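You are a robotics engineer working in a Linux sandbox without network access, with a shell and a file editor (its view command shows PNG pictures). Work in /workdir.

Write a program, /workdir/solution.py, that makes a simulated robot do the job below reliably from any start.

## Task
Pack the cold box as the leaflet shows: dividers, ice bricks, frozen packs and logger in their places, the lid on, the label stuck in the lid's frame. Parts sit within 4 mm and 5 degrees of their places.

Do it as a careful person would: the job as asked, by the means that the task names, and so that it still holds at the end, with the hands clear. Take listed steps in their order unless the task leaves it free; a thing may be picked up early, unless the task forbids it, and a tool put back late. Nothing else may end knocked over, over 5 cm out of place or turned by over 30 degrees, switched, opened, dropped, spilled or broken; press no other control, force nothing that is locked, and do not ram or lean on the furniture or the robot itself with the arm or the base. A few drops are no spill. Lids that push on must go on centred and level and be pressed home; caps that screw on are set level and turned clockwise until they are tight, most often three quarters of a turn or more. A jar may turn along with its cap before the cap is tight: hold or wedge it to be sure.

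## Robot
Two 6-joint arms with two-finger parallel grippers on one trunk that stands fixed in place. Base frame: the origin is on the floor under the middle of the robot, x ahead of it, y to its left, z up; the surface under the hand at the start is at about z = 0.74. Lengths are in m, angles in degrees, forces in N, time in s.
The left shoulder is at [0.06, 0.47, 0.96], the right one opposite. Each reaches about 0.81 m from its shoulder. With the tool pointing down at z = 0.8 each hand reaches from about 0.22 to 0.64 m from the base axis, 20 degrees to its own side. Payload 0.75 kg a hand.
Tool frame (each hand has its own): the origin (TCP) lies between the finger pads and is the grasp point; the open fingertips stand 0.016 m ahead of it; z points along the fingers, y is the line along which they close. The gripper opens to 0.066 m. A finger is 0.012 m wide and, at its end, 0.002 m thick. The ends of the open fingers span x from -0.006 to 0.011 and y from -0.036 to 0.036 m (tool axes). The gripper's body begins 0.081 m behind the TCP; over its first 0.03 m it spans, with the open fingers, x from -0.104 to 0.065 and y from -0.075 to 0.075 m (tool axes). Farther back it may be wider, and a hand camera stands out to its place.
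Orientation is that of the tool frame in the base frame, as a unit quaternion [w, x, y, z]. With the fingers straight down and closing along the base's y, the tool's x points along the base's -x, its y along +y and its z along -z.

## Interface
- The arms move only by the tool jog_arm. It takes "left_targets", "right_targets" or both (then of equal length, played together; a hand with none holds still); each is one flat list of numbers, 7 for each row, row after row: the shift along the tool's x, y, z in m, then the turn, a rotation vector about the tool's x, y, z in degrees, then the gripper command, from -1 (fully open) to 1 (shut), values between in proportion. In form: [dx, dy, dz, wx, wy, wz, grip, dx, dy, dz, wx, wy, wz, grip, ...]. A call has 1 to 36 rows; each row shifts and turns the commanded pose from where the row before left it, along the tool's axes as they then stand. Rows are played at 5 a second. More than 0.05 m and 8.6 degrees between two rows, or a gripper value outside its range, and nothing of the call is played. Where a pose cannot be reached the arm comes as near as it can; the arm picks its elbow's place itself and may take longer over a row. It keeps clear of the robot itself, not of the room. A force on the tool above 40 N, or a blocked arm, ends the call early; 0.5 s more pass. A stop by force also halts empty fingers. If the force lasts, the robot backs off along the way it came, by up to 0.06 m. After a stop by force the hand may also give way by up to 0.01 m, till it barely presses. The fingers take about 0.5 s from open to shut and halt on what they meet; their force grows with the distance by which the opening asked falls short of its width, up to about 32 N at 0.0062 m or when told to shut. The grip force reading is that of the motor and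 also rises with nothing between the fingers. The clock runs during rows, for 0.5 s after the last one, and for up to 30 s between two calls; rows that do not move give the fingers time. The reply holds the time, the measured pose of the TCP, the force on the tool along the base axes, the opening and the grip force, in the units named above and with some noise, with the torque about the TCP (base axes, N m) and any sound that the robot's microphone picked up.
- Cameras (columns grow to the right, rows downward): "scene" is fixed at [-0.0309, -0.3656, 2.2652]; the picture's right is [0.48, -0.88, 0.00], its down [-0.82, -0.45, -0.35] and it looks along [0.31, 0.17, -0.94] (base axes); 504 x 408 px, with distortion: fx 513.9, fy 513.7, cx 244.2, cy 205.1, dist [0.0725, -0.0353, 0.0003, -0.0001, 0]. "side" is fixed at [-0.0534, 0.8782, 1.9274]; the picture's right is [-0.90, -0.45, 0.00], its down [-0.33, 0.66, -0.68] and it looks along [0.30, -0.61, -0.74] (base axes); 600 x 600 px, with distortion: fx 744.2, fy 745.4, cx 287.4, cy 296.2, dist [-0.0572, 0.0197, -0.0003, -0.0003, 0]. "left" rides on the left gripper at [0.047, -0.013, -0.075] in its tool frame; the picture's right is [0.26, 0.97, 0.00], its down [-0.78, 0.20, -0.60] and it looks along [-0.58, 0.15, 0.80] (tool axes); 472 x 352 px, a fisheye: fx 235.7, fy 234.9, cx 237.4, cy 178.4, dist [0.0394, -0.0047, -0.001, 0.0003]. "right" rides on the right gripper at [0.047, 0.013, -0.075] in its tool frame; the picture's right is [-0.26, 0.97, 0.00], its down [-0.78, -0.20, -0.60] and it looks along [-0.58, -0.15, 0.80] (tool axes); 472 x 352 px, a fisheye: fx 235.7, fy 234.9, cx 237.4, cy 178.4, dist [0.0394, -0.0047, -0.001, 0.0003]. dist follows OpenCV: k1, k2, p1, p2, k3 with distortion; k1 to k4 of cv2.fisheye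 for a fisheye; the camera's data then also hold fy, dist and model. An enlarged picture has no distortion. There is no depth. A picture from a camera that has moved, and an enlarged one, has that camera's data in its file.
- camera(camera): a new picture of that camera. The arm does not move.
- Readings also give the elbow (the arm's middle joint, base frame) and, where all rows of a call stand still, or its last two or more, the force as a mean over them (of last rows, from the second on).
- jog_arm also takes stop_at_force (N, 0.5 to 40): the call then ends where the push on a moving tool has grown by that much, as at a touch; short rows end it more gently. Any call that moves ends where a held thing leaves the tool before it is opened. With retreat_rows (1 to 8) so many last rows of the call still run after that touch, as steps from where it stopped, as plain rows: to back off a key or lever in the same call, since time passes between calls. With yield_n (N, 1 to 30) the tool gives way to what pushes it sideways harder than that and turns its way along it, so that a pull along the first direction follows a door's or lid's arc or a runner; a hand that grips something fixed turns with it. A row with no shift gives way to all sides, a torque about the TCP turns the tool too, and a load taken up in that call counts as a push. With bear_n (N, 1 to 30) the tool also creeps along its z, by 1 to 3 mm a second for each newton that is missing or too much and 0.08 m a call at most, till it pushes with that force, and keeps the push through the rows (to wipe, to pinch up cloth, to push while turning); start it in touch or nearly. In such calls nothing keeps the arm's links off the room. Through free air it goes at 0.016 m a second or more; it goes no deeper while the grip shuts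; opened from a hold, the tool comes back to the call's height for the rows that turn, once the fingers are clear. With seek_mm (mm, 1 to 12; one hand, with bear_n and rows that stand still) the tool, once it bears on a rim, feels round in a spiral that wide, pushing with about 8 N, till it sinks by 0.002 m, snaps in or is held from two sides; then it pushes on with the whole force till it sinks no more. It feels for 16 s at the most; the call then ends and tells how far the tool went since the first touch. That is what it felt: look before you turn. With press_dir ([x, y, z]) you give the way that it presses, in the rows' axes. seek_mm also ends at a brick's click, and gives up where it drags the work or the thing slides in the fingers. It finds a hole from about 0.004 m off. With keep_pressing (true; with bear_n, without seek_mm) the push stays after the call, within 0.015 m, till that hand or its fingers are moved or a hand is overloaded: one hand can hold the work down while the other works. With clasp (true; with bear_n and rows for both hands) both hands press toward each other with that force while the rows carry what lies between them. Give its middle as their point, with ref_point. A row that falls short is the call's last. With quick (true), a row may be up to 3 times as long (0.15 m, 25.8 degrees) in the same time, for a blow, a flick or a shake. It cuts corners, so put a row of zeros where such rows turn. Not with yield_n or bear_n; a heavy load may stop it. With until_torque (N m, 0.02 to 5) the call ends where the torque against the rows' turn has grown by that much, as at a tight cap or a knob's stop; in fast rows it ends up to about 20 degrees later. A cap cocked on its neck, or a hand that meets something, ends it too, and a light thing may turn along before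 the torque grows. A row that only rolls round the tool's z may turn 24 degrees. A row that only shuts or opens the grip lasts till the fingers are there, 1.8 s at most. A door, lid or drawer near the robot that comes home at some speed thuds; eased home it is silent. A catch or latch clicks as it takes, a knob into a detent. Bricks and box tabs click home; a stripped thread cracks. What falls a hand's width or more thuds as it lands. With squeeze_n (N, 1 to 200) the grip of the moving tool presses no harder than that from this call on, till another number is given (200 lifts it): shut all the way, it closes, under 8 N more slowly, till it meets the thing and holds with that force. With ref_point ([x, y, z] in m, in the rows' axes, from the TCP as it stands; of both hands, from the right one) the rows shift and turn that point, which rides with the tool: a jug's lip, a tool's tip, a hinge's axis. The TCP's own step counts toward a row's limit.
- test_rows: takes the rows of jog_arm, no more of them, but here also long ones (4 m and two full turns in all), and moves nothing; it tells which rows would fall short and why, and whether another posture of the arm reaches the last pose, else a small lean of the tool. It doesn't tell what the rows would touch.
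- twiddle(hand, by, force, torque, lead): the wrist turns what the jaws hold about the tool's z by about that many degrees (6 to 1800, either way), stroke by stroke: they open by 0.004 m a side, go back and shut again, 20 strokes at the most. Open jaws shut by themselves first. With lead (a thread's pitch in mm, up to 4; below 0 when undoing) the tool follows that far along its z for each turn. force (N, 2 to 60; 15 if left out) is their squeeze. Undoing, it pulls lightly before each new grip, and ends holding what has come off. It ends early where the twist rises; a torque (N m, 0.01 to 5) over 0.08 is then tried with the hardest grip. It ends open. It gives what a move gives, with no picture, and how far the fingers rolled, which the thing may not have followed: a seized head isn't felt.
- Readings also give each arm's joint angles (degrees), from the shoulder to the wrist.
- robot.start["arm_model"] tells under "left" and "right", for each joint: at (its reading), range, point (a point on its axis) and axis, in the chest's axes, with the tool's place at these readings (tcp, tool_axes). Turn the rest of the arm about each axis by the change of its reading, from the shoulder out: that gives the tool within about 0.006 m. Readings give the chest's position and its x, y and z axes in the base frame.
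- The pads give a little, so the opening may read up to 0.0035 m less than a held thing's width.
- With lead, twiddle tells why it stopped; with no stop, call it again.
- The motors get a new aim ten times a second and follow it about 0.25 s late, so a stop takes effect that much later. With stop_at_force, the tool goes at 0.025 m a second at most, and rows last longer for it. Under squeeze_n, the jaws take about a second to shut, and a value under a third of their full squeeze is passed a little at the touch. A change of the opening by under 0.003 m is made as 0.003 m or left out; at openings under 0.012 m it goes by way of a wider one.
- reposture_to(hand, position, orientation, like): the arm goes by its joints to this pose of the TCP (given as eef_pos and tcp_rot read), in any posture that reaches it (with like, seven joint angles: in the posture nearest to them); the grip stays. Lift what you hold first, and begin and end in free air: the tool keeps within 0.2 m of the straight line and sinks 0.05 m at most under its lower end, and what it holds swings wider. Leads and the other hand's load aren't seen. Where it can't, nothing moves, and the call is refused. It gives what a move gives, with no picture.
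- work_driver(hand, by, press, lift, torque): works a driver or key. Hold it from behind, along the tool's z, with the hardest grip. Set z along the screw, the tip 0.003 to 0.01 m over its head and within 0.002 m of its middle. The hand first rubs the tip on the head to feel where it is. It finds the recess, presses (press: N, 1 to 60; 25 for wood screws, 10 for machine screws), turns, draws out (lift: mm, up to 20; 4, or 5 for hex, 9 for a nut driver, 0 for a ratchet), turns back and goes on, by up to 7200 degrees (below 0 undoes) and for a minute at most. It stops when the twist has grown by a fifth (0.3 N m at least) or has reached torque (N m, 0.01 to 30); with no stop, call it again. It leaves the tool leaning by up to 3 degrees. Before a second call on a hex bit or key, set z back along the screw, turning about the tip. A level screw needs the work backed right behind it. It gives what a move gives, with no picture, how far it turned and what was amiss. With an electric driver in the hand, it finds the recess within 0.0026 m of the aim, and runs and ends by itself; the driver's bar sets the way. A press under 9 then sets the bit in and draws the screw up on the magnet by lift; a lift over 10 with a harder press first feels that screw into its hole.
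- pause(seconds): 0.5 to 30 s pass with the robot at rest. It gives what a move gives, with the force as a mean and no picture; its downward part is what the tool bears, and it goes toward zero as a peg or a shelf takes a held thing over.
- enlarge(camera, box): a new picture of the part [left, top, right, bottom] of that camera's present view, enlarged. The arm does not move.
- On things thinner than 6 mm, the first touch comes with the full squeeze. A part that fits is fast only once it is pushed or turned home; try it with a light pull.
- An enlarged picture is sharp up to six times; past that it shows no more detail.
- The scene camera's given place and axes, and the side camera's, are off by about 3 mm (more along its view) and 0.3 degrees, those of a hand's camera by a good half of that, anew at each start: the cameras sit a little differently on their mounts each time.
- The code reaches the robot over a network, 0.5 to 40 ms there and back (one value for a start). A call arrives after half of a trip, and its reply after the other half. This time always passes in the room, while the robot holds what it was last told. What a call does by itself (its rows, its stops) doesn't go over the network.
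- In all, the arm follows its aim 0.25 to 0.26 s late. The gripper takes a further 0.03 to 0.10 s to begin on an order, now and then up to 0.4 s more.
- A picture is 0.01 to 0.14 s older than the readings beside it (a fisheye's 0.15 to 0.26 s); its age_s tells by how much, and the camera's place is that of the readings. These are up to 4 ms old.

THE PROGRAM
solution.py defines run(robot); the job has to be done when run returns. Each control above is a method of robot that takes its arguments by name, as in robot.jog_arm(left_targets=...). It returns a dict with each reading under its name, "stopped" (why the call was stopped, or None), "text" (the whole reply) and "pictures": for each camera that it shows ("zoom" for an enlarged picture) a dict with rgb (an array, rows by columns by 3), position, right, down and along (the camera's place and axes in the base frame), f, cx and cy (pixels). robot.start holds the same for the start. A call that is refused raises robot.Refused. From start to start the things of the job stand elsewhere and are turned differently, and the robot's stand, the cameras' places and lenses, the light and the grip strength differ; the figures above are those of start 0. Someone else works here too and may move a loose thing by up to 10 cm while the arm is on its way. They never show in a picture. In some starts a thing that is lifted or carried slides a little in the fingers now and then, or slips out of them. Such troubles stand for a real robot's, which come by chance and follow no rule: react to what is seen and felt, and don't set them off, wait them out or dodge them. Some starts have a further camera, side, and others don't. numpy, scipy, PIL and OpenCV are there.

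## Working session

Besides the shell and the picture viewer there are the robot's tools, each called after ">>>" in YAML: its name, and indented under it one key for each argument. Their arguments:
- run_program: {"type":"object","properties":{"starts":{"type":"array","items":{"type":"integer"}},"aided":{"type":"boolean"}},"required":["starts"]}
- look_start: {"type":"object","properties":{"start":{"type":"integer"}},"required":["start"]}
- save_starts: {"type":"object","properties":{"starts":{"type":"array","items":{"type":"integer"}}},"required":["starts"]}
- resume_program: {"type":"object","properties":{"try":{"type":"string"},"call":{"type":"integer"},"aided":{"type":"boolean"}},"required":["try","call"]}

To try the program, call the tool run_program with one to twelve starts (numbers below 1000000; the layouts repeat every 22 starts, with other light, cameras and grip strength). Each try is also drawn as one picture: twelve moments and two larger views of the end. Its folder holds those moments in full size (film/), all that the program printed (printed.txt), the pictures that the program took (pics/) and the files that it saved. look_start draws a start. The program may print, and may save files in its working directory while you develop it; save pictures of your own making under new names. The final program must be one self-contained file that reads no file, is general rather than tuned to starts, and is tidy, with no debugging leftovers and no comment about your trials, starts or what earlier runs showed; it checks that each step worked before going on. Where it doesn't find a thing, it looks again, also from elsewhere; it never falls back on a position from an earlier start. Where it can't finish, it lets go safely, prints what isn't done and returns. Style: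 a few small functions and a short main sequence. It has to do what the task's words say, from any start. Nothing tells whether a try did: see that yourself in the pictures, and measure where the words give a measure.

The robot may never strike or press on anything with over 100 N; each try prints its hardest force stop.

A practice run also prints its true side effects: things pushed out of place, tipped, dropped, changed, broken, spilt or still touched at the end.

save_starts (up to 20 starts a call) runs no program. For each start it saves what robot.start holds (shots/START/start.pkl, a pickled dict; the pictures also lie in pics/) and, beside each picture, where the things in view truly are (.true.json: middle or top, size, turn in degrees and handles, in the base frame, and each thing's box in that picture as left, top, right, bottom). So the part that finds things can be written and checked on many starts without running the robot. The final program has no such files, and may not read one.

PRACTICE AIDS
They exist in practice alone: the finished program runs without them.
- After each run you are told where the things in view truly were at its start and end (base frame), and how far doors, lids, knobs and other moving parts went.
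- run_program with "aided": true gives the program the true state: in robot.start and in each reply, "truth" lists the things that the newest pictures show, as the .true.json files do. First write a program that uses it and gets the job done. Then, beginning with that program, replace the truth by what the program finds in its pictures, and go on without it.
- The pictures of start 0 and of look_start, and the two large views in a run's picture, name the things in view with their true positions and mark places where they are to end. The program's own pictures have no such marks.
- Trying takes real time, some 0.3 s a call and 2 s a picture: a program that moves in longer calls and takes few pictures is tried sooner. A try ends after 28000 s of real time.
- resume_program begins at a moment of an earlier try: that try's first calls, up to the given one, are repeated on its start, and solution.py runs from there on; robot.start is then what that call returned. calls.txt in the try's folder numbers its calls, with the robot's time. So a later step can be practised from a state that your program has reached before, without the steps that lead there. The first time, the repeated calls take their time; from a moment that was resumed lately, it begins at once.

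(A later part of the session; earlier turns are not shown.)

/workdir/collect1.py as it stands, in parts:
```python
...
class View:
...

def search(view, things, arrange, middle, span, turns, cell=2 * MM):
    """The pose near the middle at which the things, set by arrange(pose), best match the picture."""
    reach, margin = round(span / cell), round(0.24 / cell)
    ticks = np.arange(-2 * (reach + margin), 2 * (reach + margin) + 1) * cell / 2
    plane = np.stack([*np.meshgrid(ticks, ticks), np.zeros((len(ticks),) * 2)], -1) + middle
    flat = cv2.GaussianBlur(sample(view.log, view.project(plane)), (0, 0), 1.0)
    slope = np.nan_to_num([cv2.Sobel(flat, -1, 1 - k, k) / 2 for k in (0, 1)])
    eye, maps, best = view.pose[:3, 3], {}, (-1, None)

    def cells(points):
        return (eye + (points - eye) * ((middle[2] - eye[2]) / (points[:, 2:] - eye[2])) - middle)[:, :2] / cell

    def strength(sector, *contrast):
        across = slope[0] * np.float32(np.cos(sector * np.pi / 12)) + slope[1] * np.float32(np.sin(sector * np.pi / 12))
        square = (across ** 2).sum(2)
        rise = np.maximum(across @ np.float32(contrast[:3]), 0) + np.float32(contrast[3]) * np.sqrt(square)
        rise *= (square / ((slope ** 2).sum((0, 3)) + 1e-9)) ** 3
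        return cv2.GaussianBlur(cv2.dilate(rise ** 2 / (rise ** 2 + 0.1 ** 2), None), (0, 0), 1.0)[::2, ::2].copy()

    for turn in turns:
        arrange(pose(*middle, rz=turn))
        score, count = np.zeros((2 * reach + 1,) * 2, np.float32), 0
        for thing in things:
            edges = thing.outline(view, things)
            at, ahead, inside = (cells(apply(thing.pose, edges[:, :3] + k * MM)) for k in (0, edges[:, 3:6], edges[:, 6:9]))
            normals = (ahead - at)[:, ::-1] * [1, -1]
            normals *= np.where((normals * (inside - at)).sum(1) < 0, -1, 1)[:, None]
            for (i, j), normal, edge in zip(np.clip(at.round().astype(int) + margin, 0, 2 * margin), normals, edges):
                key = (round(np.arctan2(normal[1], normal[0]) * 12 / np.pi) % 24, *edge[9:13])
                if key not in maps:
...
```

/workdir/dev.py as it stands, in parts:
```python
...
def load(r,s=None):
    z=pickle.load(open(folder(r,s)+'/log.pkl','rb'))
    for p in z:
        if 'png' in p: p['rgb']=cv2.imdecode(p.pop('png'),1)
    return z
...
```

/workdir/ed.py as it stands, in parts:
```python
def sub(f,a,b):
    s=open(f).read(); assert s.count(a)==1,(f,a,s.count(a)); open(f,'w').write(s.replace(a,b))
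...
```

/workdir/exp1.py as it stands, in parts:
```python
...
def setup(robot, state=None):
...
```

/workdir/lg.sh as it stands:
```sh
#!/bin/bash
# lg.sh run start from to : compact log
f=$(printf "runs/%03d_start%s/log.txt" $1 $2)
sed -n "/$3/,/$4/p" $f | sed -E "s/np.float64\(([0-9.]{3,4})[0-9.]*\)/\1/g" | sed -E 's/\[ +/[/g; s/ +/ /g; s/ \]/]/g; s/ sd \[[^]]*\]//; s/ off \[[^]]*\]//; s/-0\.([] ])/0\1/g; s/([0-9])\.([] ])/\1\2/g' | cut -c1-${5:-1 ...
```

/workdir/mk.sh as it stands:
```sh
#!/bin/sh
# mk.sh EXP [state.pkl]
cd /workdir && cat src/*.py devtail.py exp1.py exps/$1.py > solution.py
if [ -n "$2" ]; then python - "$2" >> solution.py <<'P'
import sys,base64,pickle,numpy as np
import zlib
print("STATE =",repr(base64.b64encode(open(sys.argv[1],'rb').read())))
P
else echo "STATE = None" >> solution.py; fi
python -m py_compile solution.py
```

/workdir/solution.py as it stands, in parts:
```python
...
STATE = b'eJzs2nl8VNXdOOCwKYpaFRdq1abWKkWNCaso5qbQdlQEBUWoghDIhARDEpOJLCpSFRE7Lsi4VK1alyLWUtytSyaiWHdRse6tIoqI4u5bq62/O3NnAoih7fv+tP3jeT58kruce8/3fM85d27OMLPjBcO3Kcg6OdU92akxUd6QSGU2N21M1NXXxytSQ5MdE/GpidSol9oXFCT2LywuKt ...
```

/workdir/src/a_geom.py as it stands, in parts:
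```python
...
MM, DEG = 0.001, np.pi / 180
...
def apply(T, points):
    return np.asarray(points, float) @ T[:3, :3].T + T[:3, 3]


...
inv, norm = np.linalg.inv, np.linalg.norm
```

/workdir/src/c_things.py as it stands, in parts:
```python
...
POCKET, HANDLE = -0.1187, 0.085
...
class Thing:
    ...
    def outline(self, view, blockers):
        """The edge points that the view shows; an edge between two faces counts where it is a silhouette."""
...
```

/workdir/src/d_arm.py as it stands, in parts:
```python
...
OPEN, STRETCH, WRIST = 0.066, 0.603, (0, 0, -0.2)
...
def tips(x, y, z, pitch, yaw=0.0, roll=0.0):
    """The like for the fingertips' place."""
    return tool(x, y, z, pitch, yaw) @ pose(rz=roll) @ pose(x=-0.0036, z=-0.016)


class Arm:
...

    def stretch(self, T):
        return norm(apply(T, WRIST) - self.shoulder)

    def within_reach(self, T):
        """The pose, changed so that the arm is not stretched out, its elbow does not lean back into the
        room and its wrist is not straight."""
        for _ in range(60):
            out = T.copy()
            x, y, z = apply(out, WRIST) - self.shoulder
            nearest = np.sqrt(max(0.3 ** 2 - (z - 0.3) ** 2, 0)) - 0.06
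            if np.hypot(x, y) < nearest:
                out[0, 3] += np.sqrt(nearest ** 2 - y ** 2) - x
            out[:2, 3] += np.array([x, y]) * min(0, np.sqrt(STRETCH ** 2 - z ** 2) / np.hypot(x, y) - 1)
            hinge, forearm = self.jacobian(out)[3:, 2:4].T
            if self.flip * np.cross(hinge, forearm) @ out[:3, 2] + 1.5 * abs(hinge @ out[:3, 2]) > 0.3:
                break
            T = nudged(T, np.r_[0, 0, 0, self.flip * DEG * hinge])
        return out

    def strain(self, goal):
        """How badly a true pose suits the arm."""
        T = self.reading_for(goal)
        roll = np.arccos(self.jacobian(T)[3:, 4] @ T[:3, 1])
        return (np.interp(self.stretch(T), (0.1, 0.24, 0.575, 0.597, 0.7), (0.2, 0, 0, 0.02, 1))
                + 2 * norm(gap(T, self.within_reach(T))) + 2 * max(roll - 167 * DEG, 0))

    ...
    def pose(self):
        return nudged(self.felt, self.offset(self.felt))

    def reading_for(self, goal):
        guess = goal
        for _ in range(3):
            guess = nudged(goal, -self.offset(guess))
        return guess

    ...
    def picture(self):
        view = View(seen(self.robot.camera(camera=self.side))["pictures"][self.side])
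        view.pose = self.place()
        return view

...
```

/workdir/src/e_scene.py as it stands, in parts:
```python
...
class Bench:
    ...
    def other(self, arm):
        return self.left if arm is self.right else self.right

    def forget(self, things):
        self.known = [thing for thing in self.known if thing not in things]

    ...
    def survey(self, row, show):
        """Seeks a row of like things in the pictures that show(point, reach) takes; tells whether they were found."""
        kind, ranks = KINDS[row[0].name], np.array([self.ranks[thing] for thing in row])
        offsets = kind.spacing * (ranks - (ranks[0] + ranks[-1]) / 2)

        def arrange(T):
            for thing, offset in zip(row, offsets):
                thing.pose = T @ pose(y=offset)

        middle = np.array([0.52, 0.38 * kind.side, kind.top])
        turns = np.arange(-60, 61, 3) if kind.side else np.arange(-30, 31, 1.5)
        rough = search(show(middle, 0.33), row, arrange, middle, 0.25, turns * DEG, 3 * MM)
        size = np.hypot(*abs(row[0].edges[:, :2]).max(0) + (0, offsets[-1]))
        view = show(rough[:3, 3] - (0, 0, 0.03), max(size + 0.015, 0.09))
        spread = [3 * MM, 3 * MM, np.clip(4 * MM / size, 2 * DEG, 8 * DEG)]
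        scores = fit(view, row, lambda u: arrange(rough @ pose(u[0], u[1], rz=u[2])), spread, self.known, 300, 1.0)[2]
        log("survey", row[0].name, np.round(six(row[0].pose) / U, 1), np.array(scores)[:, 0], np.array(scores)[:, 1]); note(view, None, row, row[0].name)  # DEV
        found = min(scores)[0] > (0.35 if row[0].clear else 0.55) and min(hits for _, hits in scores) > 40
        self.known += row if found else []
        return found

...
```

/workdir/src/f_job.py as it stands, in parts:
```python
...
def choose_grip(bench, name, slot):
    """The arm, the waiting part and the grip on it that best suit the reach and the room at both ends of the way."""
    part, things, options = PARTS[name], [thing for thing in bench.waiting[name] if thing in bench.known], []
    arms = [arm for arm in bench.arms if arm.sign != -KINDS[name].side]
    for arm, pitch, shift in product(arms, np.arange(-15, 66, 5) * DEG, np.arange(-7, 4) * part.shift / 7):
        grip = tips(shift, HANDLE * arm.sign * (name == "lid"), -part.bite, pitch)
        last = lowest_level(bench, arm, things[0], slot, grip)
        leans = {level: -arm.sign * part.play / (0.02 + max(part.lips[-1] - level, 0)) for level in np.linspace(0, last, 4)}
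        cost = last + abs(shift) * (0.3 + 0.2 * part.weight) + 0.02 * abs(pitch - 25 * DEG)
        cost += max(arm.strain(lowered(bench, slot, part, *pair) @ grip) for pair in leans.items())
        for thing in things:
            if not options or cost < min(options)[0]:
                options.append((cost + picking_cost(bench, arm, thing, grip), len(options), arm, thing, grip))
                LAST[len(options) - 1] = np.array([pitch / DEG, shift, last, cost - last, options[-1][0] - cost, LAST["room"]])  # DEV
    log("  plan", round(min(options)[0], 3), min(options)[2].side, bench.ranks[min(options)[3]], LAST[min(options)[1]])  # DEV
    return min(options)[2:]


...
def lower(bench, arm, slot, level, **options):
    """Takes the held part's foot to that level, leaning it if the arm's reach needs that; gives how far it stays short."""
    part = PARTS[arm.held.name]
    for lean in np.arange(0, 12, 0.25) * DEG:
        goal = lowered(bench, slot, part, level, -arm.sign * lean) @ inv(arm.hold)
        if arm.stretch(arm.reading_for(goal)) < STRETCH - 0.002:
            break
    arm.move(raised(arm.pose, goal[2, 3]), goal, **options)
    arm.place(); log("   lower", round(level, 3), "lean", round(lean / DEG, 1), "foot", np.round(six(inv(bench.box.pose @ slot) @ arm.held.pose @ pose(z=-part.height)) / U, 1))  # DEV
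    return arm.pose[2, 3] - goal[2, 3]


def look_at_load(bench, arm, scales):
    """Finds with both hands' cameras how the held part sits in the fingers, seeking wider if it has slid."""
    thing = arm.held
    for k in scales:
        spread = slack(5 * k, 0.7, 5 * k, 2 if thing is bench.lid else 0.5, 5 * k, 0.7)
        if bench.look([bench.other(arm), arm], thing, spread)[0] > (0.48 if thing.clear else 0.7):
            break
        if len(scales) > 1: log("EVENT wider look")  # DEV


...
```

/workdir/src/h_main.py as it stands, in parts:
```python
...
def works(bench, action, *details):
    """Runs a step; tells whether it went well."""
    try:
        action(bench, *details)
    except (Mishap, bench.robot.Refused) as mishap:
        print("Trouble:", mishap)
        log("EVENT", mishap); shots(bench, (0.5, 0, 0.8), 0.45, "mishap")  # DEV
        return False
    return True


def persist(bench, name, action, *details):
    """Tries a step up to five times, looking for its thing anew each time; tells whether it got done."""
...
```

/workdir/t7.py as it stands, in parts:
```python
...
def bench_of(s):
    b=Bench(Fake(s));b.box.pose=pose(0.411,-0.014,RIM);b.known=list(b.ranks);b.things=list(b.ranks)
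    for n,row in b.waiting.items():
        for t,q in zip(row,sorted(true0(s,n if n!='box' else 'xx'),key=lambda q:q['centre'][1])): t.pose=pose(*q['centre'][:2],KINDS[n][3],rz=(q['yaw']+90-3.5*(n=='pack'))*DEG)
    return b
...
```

```bash
cd /workdir && ./lg.sh 27 26 "plan" "zzz" 330 | sed 's/(the readings are from after the stop); the commanded pose is now the measured one//'
```

```text
 plan 0.095 left 0 [35 0 -0.01 0.003 0.101 0.006]
 mv r 835.5 [0.417 -0.282 1.077] miss [0.2 -0.8 1.6 0.6 -0.1 0.1] F [-9.4 -0.2 -3.4] 0.0659
 see r 0.77 None box [418.5 -11.6 -0.3] bo0.77/586 li0.80/299 br0.82/36 br0.97/37 br1.00/37 pa0.57/39 pa0.27/15 pa0.31/19 pa0.59/36 # 0
 loc r [-1 1 -0.5 -0.1 0.3 0.1]
[[-175.0, 175.0], [-104.0, 70.0], [0.0, 0.0], [2.0, 178.0], [-175.0, 175.0], [-105.0, 126.0], [-175.0, 175.0]] [0.06 0.47 0.96]
 mv l 842.0 [0.619 0.106 0.999] miss [-22.6 22.2 -0.8 0 0.5 0.6] F [0.4 0.3 1.6] 0.0661
 q [40.4, 53.8, 0.0, 21.8, -22.2, 76.3, 41.3] stretch 0.6033 0.603 felt [0.609 0.099 1.001] ["left joints allow a turn about the tool's z of: [210.0, -130.0]"]
 mv l 844.1 [0.63 0.097 0.952] miss [-11.1 13.4 -8.2 0.4 0.6 0.5] F [-10.5 10.2 -0.6] 0.0661
 q [40.4, 60.2, 0.0, 18.4, -22.6, 73.8, 42.3] stretch 0.6043 0.6039 felt [0.621 0.09 0.954] ["left joints allow a turn about the tool's z of: [210.0, -130.0]"]
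 mv l 845.7 [0.636 0.091 0.927] miss [-5.6 6.8 -3.2 0.2 0.2 0.2] F [-6.5 7.8 0.7] 0.0661
 q [40.5, 64.0, 0.0, 15.9, -22.8, 72.4, 42.7] stretch 0.6052 0.6039 felt [0.626 0.083 0.929] ["left joints allow a turn about the tool's z of: [210.0, -130.0]"]
 mv l 847.3 [0.639 0.087 0.891] miss [-2.4 2.9 -8.6 0.4 0.4 -0.2] F [11.7 -8.1 -0.3] 0.0661
 q [40.6, 65.1, 0.0, 20.5, -23.3, 67.1, 44.4] stretch 0.604 0.6037 felt [0.629 0.079 0.893] ["left joints allow a turn about the tool's z of: [220.0, -130.0]"]
 mv l 848.4 [0.639 0.087 0.874] miss [-2.4 2.9 -6.5 0.1 0.2 -0.2] F [13.1 -10.9 -0.4] 0.0661
 q [40.6, 63.8, 0.0, 26.5, -24.3, 62.4, 46.8] stretch 0.6002 0.6015 felt [0.629 0.078 0.875] ["left joints allow a turn about the tool's z of: [220.0, -120.0]"]
 mv l 849.6 [0.642 0.085 0.87] miss [0.8 0.8 9.7 -0.3 -0.7 0.1] F [-16.9 15.4 0.7] 0.0661
 q [40.6, 65.1, 0.0, 25.0, -24.8, 62.0, 47.4] stretch 0.6012 0.6017 felt [0.632 0.076 0.872] ["left joints allow a turn about the tool's z of: [220.0, -120.0]"]
 mv l 850.9 [0.644 0.082 0.861] miss [2.6 -1.9 7.9 -0.5 -0.7 -0.2] F [-0.3 1.9 3.1] 0.0661
 q [40.7, 67.0, 0.0, 22.9, -24.5, 61.8, 47.2] stretch 0.6027 0.6025 felt [0.634 0.073 0.863] ["left joints allow a turn about the tool's z of: [220.0, -120.0]"]
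 see l 0.94 [0.5 0.9 0.1 -0.1 0.1 -0.2] box [418.5 -11.6 -0.3] li0.94/257 # 1
 loc l [-0.2 -0.4 -0.2 0 -0.1 0]
 TRUE [0.64, -0.004, 0.765] -90.0 0 [0.74, 0.79] est-true [0.1 2.3 0.1] rot [-0.1 0.1 -0.2]
 mv l 853.5 [0.638 0.083 0.822] miss [-4.3 -1.6 -7.7 0.3 0.6 -0.2] F [-3.5 3.5 0.3] 0.0661
 q [40.7, 67.5, 0.0, 28.5, -24.8, 57.6, 48.9] stretch 0.5984 0.5986 felt [0.628 0.075 0.824] ["left joints allow a turn about the tool's z of: [220.0, -120.0]"]
 mv l 854.6 [0.643 0.08 0.825] miss [1.3 -5.2 10 -0.5 -0.6 0.1] F [-12.4 10.6 4.2] 0.0661
 q [40.7, 69.1, 0.0, 25.5, -25.2, 57.6, 49.2] stretch 0.6013 0.6011 felt [0.634 0.071 0.827] ["left joints allow a turn about the tool's z of: [220.0, -120.0]"]
 mv l 856.6 [0.638 0.086 0.793] miss [-4.3 1.4 -7 0.6 0.9 0] F [-19.3 15.5 3.8] 0.0661
 q [40.5, 69.6, 0.0, 30.0, -25.8, 54.7, 50.5] stretch 0.5974 0.5977 felt [0.628 0.078 0.795] ["left joints allow a turn about the tool's z of: [220.0, -120.0]"]
EVENT stopped in row 3 (left hand): the force on the tool passed its limit at 40 N 
STOP left stopped in row 3 (left hand): the force on the tool passed its limit at 40 N  [-3.873 5.116 -28.823 1.046 1.724 0.377] [40.5, 69.4, 0.0, 27.6, -26.3, 54.4, 50.4]
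```

```bash
cd /workdir && cat ed.py && cp -r src src_bak026 && python - <<'P'
from ed import *
sub(D, '''    def stretch(self, T):
        return norm(apply(T, WRIST) - self.shoulder)
''', '''    def stretch(self, T):
        return norm(apply(T, WRIST) - self.shoulder)

    def spare(self, T):
        """How much farther out the wrist can go before the arm is nearly straight or the upper arm at its lowest."""
        x, y, z = apply(T, WRIST) - self.shoulder
        farthest = np.sqrt(STRETCH ** 2 - z ** 2) if z > 0.06 else 0.3 + np.sqrt(0.3 ** 2 - (z - 0.06) ** 2)
        return farthest - np.hypot(x, y)
''')
sub(D, "np.array([x, y]) * min(0, np.sqrt(STRETCH ** 2 - z ** 2) / np.hypot(x, y) - 1)", "np.array([x, y]) / np.hypot(x, y) * min(self.spare(T), 0)")
sub(D, '''np.interp(self.stretch(T), (0.1, 0.24, 0.575, 0.597, 0.7), (0.2, 0, 0, 0.02, 1))
''', '''np.interp(self.spare(T), (-0.1, 0.006, 0.029), (1, 0.02, 0)) + 1.4 * max(0.24 - self.stretch(T), 0)
''')
sub(F, "if arm.stretch(arm.reading_for(goal)) < STRETCH - 0.002:", "if arm.spare(arm.reading_for(goal)) > 0.002:")
sub(F, '''    for arm, pitch, shift in product(arms, np.arange(-15, 66, 5) * DEG, np.arange(-7, 4) * part.shift / 7):
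        grip = tips(shift, HANDLE * arm.sign * (name == "lid"), -part.bite, pitch)
''', '''    aside, slants = (HANDLE, (0, 4 * DEG, 8 * DEG)) if name == "lid" else (0, [0])
    for slant, arm, pitch, shift in product(slants, arms, np.arange(-15, 66, 5) * DEG, np.arange(-7, 4) * part.shift / 7):
        grip = pose(shift, aside * arm.sign, -part.bite, rx=-slant * arm.sign) @ tips(0, 0, 0, pitch)
''')
sub(F, "+ 0.02 * abs(pitch - 25 * DEG)", "+ 0.02 * abs(pitch - 25 * DEG) + 0.2 * slant")
sub(F, "np.array([pitch / DEG, shift,", "np.array([slant / DEG, pitch / DEG, shift,")
sub(F, "2 if thing is bench.lid else 0.5", "3 * k if thing is bench.lid else 0.5")
sub(B, "def search(view, things, arrange, middle, span, turns, cell=2 * MM):\n    \"\"\"The pose near the middle at which the things, set by arrange(pose), best match the picture.\"\"\"",
 "def search(view, things, arrange, middle, turns, others, span=0.25, cell=3 * MM):\n    \"\"\"The pose near the middle at which the things, set by arrange(pose), best match what the others leave of the picture.\"\"\"")
sub(B, '''    for turn in turns:
        arrange(pose(*middle, rz=turn))
''', '''    for other in others:
        covered = cv2.convexHull(np.int32(2 * (cells(apply(other.pose, other.edges[:, :3])) + reach + margin)))
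        slope *= cv2.fillConvexPoly(np.ones_like(flat), covered, 0)
    for turn in turns:
        arrange(pose(*middle, rz=turn))
''')
sub(E, "middle, 0.25, turns * DEG, 3 * MM)", "middle, turns * DEG, self.known)")
sub(E, '''        found = min(scores)[0] > (0.35 if row[0].clear else 0.55) and min(hits for _, hits in scores) > 40
''', '''        least = 0.35 if row[0].clear else 0.55
        found = all(share > least and hits > max(40, least / 2 * len(thing.outline(view, row)))
                    for thing, (share, hits) in zip(row, scores))
''')
P
cat t7.py; ls *.py exps; grep -n "search(" *.py | grep -v solution | head
```

```text
def sub(f,a,b):
    s=open(f).read(); assert s.count(a)==1,(f,a,s.count(a)); open(f,'w').write(s.replace(a,b))
def between(f,a,b,new):
    s=open(f).read(); i=s.index(a); j=s.index(b,i) if b else len(s); open(f,'w').write(s[:i]+new+s[j:])
A,B,C,D,E,F,G,H=['src/'+n+'.py' for n in 'a_geom b_vision c_things d_arm e_scene f_job g_label h_main'.split()]
from dev import *
import dev
dev.LAST={}
def bench_of(s):
    b=Bench(Fake(s));b.box.pose=pose(0.411,-0.014,RIM);b.known=list(b.ranks);b.things=list(b.ranks)
    for n,row in b.waiting.items():
        for t,q in zip(row,sorted(true0(s,n if n!='box' else 'xx'),key=lambda q:q['centre'][1])): t.pose=pose(*q['centre'][:2],KINDS[n][3],rz=(q['yaw']+90-3.5*(n=='pack'))*DEG)
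    return b
if __name__=='__main__':
  for s in map(int,sys.argv[1:]):
    b=bench_of(s);t0=time.time();print('start',s,end=' ')
    for n,a,ys in (('divider',[b.right],GROOVES),('brick',[b.left],(-.088,.018,.124)),('pack',[b.left],(-.054,-.016,.052,.09)),('logger',[b.right],[POCKET]),('lid',b.arms,[0])):
        for y in ys:
            def lg(*a):
                v=a[-1]
                if v[3]>0.06 or v[4]>0.06 or v[5]<0.0025: print('|',n[:2],round(y*1000),a[2][0],a[3],*np.round(v*[1,1e3,1e3,1e3,1e3,1e3]).astype(int),end=' ')
            dev.log=lg
            slot=pose(y=y);_,t,g=choose_grip(b,n,slot);t.pose=lowered(b,slot,PARTS[n],PARTS[n].floor);b.waiting[n].remove(t)
    print(round(time.time()-t0),flush=True)
ba.py
base0.py
cam.py
collect1.py
dev.py
devtail.py
ed.py
et.py
et2.py
exp1.py
mos.py
pk.py
pk2.py
pk3.py
sh.py
solution.py
t1.py
t10.py
t11.py
t12.py
t13.py
t2.py
t3.py
t4.py
t5.py
t6.py
t7.py
t8.py
t9.py
und.py

exps:
all1.py
all2.py
collect1.py
collect2.py
ins1.py
ins2.py
ins3.py
lab1.py
lab2.py
lab3.py
lab4.py
lab5.py
lid1.py
lidq.py
pack1.py
sing.py
collect1.py:168:def search(view, things, arrange, middle, span, turns, cell=2 * MM):
collect1.py:505:    B = search(v, [box], arr, np.array([0.41, 0, RIM]), 0.08, np.arange(-12, 12.1, 1.5) * DEG); log("box", six(B) / U)
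t2.py:12:        T=search(View(z[tag]),th,arr,np.array([*mid,top]),span,np.arange(-tr,tr+.1,3)*DEG,cell=3*MM);t1=time.time()
t5.py:11:    t0=time.time();T=search(View(z['lft']),th,arr,np.array([.52,.32,.872]),.21,np.arange(-45,46,3)*DEG,cell=3*MM);t1=time.time()
```

```bash
cd /workdir && cat > t14.py <<'P'
from t7 import *
b=bench_of(4)
for n in ('divider','brick','pack','logger'): b.forget(b.waiting[n])
dev.log=lambda *a: print(a[1],a[2],a[-1],end=' ')
for x,y,r in [(0.63,0,0),(0.64,-0.004,0),(0.64,-0.02,0),(0.65,0,0),(0.66,0,0),(0.68,0,0),(0.70,0,0),(0.72,0,0),(0.74,0,0),(0.76,0,0),(0.64,0.08,0),(0.615,0,0)]:
    b.lid.pose=pose(x,y,0.77,rz=r*DEG);t0=time.time();print(x,y,end=' ');choose_grip(b,'lid',pose());print(round(time.time()-t0,1))
P
python t14.py; python - <<'P'
import json
for s in range(22):
    print([t['centre'][:2] for t in json.load(open(f'/workdir/shots/{s}/pics/000_scene.true.json'))['things'] if 'lid' in t['name']],end='')
P
cat > exps/lid2.py <<'P'
def main(robot):
    g = setup(robot, STATE)
    if STATE: g.forget([g.lid])
    persist(g, "lid", stow, "lid", 0)
P
./mk.sh lid2 runs/026_start26/logger0.pkl
```

```text
0.63 0 0.044 right [ 8.    30.     0.    -0.01   0.03   0.025  0.01 ] 8.0
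0.64 -0.004 0.043 right [ 8.    30.    -0.006 -0.01   0.032  0.02   0.012] 7.9
0.64 -0.02 0.026 right [ 4.    30.    -0.006 -0.01   0.018  0.018  0.014] 6.8
0.65 0 0.05 right [ 8.    30.    -0.019 -0.01   0.037  0.023  0.011] 8.0
0.66 0 0.061 right [ 8.    30.    -0.031 -0.01   0.042  0.029  0.009] 7.8
0.68 0 0.078 right [ 8.    35.    -0.038 -0.01   0.047  0.041  0.005] 7.9
0.7 0 0.16 right [ 8.    35.    -0.044 -0.01   0.049  0.121  0.011] 8.2
0.72 0 0.328 right [ 8.    40.    -0.038 -0.01   0.048  0.29   0.003] 8.2
0.74 0 0.44 right [ 8.    40.    -0.044 -0.01   0.051  0.399  0.008] 7.7
0.76 0 0.502 right [ 8.    50.    -0.044 -0.01   0.054  0.458  0.006] 7.9
0.64 0.08 -0.008 left [ 0.    30.     0.    -0.01   0.002  0.     0.018] 5.1
0.615 0 0.056 right [ 4.    30.     0.006 -0.01   0.018  0.048  0.004] 8.1
[[0.655, -0.019]][[0.663, 0.037]][[0.651, -0.015]][[0.651, -0.015]][[0.64, -0.004]][[0.647, 0.022]][[0.64, -0.02]][[0.649, -0.015]][[0.646, -0.022]][[0.651, -0.015]][[0.651, -0.015]][[0.658, 0.025]][[0.651, -0.015]][[0.656, 0.02]][[0.651, -0.015]][[0.651, -0.015]][[0.646, -0.012]][[0.651, -0.015]][[0.645, 0.019]][[0.651, -0.015]][[0.65, -0.02]][[0.651, -0.015]]
```

>>> resume_program:
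  try: "026_start26"
  call: 376
  aided: true

```text
start 26: the program ran to its end; ended at 901 s after 28 calls; force stops 0; side effects: none; picture: runs/028_start26/film.png
truly, at the start (base frame, m): card divider middle [0.393, -0.265, 0.799], turned -92.0 degrees; card divider middle [0.391, -0.305, 0.799], turned -92.0 degrees; card divider middle [0.389, -0.345, 0.799], turned -92.0 degrees; card divider middle [0.388, -0.385, 0.799], turned -92.0 degrees; card divider middle [0.386, -0.425, 0.799], turned -92.0 degrees; card divider middle [0.385, -0.465, 0.799], turned -92.0 degrees; ice brick middle [0.66, 0.323, 0.805], turned -91.0 degrees; ice brick middle [0.659, 0.265, 0.805], turned -91.0 degrees; ice brick middle [0.658, 0.207, 0.805], turned -91.0 degrees; frozen portion pack middle [0.438, 0.404, 0.808], turned -74.0 degrees; frozen portion pack middle [0.452, 0.342, 0.808], turned -74.0 degrees; frozen portion pack middle [0.465, 0.279, 0.808], turned -74.0 degrees; frozen portion pack middle [0.479, 0.217, 0.808], turned -74.0 degrees; temperature logger middle [0.636, -0.233, 0.782], turned -98.0 degrees; cold box lid middle [0.64, -0.004, 0.765], turned -90.0 degrees; shipping label middle [0.59, -0.414, 0.815], turned -113.0 degrees
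truly, at the end (base frame, m): card divider middle [0.412, 0.094, 0.818], turned -90.0 degrees; card divider middle [0.41, 0.057, 0.818], turned -90.0 degrees; card divider middle [0.41, 0.018, 0.818], turned -90.0 degrees; card divider middle [0.411, -0.011, 0.818], turned -90.0 degrees; card divider middle [0.41, -0.088, 0.818], turned -90.0 degrees; card divider middle [0.411, -0.049, 0.818], turned -90.0 degrees; ice brick middle [0.413, 0.11, 0.824], turned -90.0 degrees; ice brick middle [0.414, 0.003, 0.824], turned -90.0 degrees; ice brick middle [0.409, -0.103, 0.824], turned -90.0 degrees; frozen portion pack middle [0.411, -0.067, 0.827], turned -88.0 degrees; frozen portion pack middle [0.412, 0.039, 0.827], turned -88.0 degrees; frozen portion pack middle [0.413, -0.028, 0.827], turned -88.0 degrees; frozen portion pack middle [0.412, 0.077, 0.827], turned -87.0 degrees; temperature logger middle [0.411, -0.135, 0.845], turned -90.0 degrees; cold box lid middle [0.41, -0.015, 0.92], turned -90.0 degrees; shipping label middle [0.59, -0.414, 0.815], turned -113.0 degrees
```

```bash
cd /workdir && ./lg.sh 28 26 "## lid" "zzz" 160
```

```text
## lid 0
 mv l 829.5 [0.152 0.173 1.029] miss [2.1 2.9 -0.8 -0.2 -1.4 0.3] F [2.7 7.8 -3.6] 0.0661
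 mv r 833.1 [0.151 -0.171 1.032] miss [1 -1.3 2.1 0 -1 0] F [0.1 6.6 1.1] 0.0241
survey lid [647.1 -1.3 770 0 0 -0.2] [0.993] [448] # 0
 plan 0.058 right 0 [8 30 -0.013 -0.01 0.035 0.033 0.007]
 mv l 850.6 [0.417 0.257 1.074] miss [-2.4 -1.5 -1.5 -0.5 0.7 -0.5] F [-8.7 0.1 -2.8] 0.0661
 see l 0.75 None box [418.4 -11 -0.2] bo0.75/563 di0.52/46 br0.37/15 br0.91/40 pa0.82/53 lo1.00/20 la0.99/90 pa0.51/35 pa0.56/35 pa0.73/52 li0.85/324 # 1
 loc l [-1 -0.1 -1.1 0.3 0.4 -0.1]
 mv r 858.0 [0.627 -0.086 0.844] miss [-2.6 2.6 -8.7 -0.4 1.1 0.2] F [-15.1 -11.5 2] 0.0659
 see r 0.84 [-0.2 -1.8 0.6 0.3 0.3 0.2] box [418.4 -11 -0.2] li0.84/265 # 2
 loc r [0 0.8 -1.1 -0.1 -0.2 0]
 TRUE [0.64, -0.004, 0.765] -90.0 0 [0.74, 0.79] est-true [-0.5 -1.1 0.6] rot [0.3 0.3 0.2]
 mv r 859.6 [0.63 -0.089 0.823] miss [0.4 1.8 2.5 0.3 -0.1 0.1] F [1.9 1.2 2.4] 0.0437
 mv r 861.3 [0.63 -0.09 0.792] miss [0.2 0 1 0 0 -0.1] F [-1.3 -1.1 5.7] 0.0437
 grip r 0.025 20.0
 in hand [-0.118 0 -0.273 0 0.24 0]
 mv r 864.8 [0.629 -0.091 0.854] miss [-1 -0.6 -7.2 -0.5 0.8 -0.1] F [0.3 0.1 -6.1] 0.0247
 mv r 868.8 [0.401 -0.102 0.985] miss [1.4 -3.8 -0.7 0 -0.1 -0.4] F [7.6 10.1 0.3] 0.0247
 lower 0.03 lean 0.0 foot [2.1 -3.9 29.4 0 -0.1 -0.4]
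 mv r 870.1 [0.401 -0.101 0.971] miss [0.4 -2.7 0.7 0 -0.3 0.1] F [1.8 -0.3 3] 0.0247
 lower 0.015 lean 0.0 foot [0.5 -2.7 15.8 0.1 -0.3 0.1]
 see l 0.85 [2.5 0.2 1.4 0.7 -1.2 -1] box [418.3 -11.3 -0.2] bo0.75/113 di0.40/19 la0.41/13 pa0.56/32 li0.85/380 # 3
 see r 0.82 [2.2 -1.4 2.1 1.4 -0.9 -1.2] box [418.3 -11.4 -0.2] la0.97/36 li0.82/134 # 4
 loc l [-0.1 0.1 0.7 0.2 -0.1 -0.1]
 loc r [0.5 2 -0.9 -0.2 -0.1 0]
 TRUE [0.413, -0.017, 0.946] -91.0 2 [0.916, 0.976] est-true [0.8 0.4 1.6] rot [1.2 -1.1 -1.2]
 mv r 872.4 [0.4 -0.099 0.96] miss [0 -1.3 1.4 0 -0.4 -0.3] F [-4.2 -4.8 0] 0.0247
 lower 0.003 lean 0.0 foot [0.8 -1.3 4.6 0 -0.4 -0.3]
 mv r 878.1 [0.4 -0.096 0.948] miss [-0.2 1 1.9 0 -0.5 0.3] F [1.3 3.2 6.1] 0.0245
 lower -0.01 lean 0.0 foot [-0.3 1.1 -8 0 -0.5 0.3]
 grip r 0.0313 0.1
 mv r 880.8 [0.4 -0.098 0.968] miss [0.4 -1.2 -2 -0.4 -0.1 0.1] F [-0.1 -0.1 -5.9] 0.0313
 in hand [2.108 -1.395 1.856 1.351 -0.707 -1.212]
PRESS lid
 mv r 887.2 [0.415 -0.279 1.075] miss [-2.4 2 0.1 1 0.2 0.6] F [-9.6 0.4 -3.9] 0.0661
 see r 0.95 None box [418.2 -11.1 -0.2] bo0.95/42 li0.84/405 # 5
 loc r [-0.5 2.3 0.3 -0.3 0 0.4]
 mv l 894.0 [0.421 -0.006 0.951] miss [2.9 1.2 -7.9 0.6 0.3 0] F [1.6 -1.7 0.3] 0.0
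 mv l 896.4 [0.423 -0.008 0.944] miss [5.1 0 15.1 -1 -1 0.3] F [6.1 -4 12.5] 0.0
 proud 0.00309821564574354
 mv l 900.6 [0.417 0.258 1.078] miss [-1.6 -0.9 3.1 -0.6 0.1 0] F [10.1 -3.4 1.7] 0.0661
 see l 0.96 None box [418.3 -10.9 -0.2] bo0.96/45 la0.79/55 li0.89/435 # 6
 loc l [-1.8 0.6 -0.5 0.2 0.1 -0.2]
 see l 0.89 [0.1 -0.3 1.9 0 0.1 -0.1] box [418.4 -10.9 -0.2] bo0.91/42 la0.79/55 li0.89/432 # 7
 see r 0.84 [-0.3 -1.3 0.4 0.1 0 -0.2] box [418.3 -10.6 -0.2] bo0.98/44 li0.84/406 # 8
 loc l [-0.8 -0.7 -1.2 0.3 0.1 -0.4]
 loc r [0.7 0.4 -0.3 -0.2 0 -0.1]
 TRUE [0.41, -0.015, 0.92] -90.0 0 [0.895, 0.945] est-true [0.7 -0.6 0.4] rot [0.1 0 -0.2]
 SEAT lid [0.89 0.84] [-0.3 -1.3 0.4 0.1 0 -0.2]
SAVE lid0 900.6
```

```bash
cd /workdir && python - <<'P'
from ed import *
sub(F, "(HANDLE, (0, 4 * DEG, 8 * DEG))", "(HANDLE, np.array([0, 4, 8, 15]) * DEG)")
sub(H, "except (Mishap, bench.robot.Refused) as mishap:", "except (Mishap, bench.robot.Refused, np.linalg.LinAlgError) as mishap:")
P
python t14.py | tail -7; ./mk.sh all2
```

```text
0.68 0 0.075 right [15.    30.    -0.044 -0.01   0.072  0.013  0.012] 10.4
0.7 0 0.103 right [15.    35.    -0.044 -0.01   0.073  0.04   0.006] 10.9
0.72 0 0.198 left [15.    40.    -0.044 -0.01   0.075  0.133  0.003] 10.6
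0.74 0 0.347 right [15.    40.    -0.044 -0.01   0.075  0.282  0.008] 10.4
0.76 0 0.43 right [15.    50.    -0.044 -0.01   0.079  0.361  0.006] 10.5
0.64 0.08 -0.008 left [ 0.    30.     0.    -0.01   0.002  0.     0.018] 6.5
0.615 0 0.056 right [ 4.    30.     0.006 -0.01   0.018  0.048  0.004] 10.0
```

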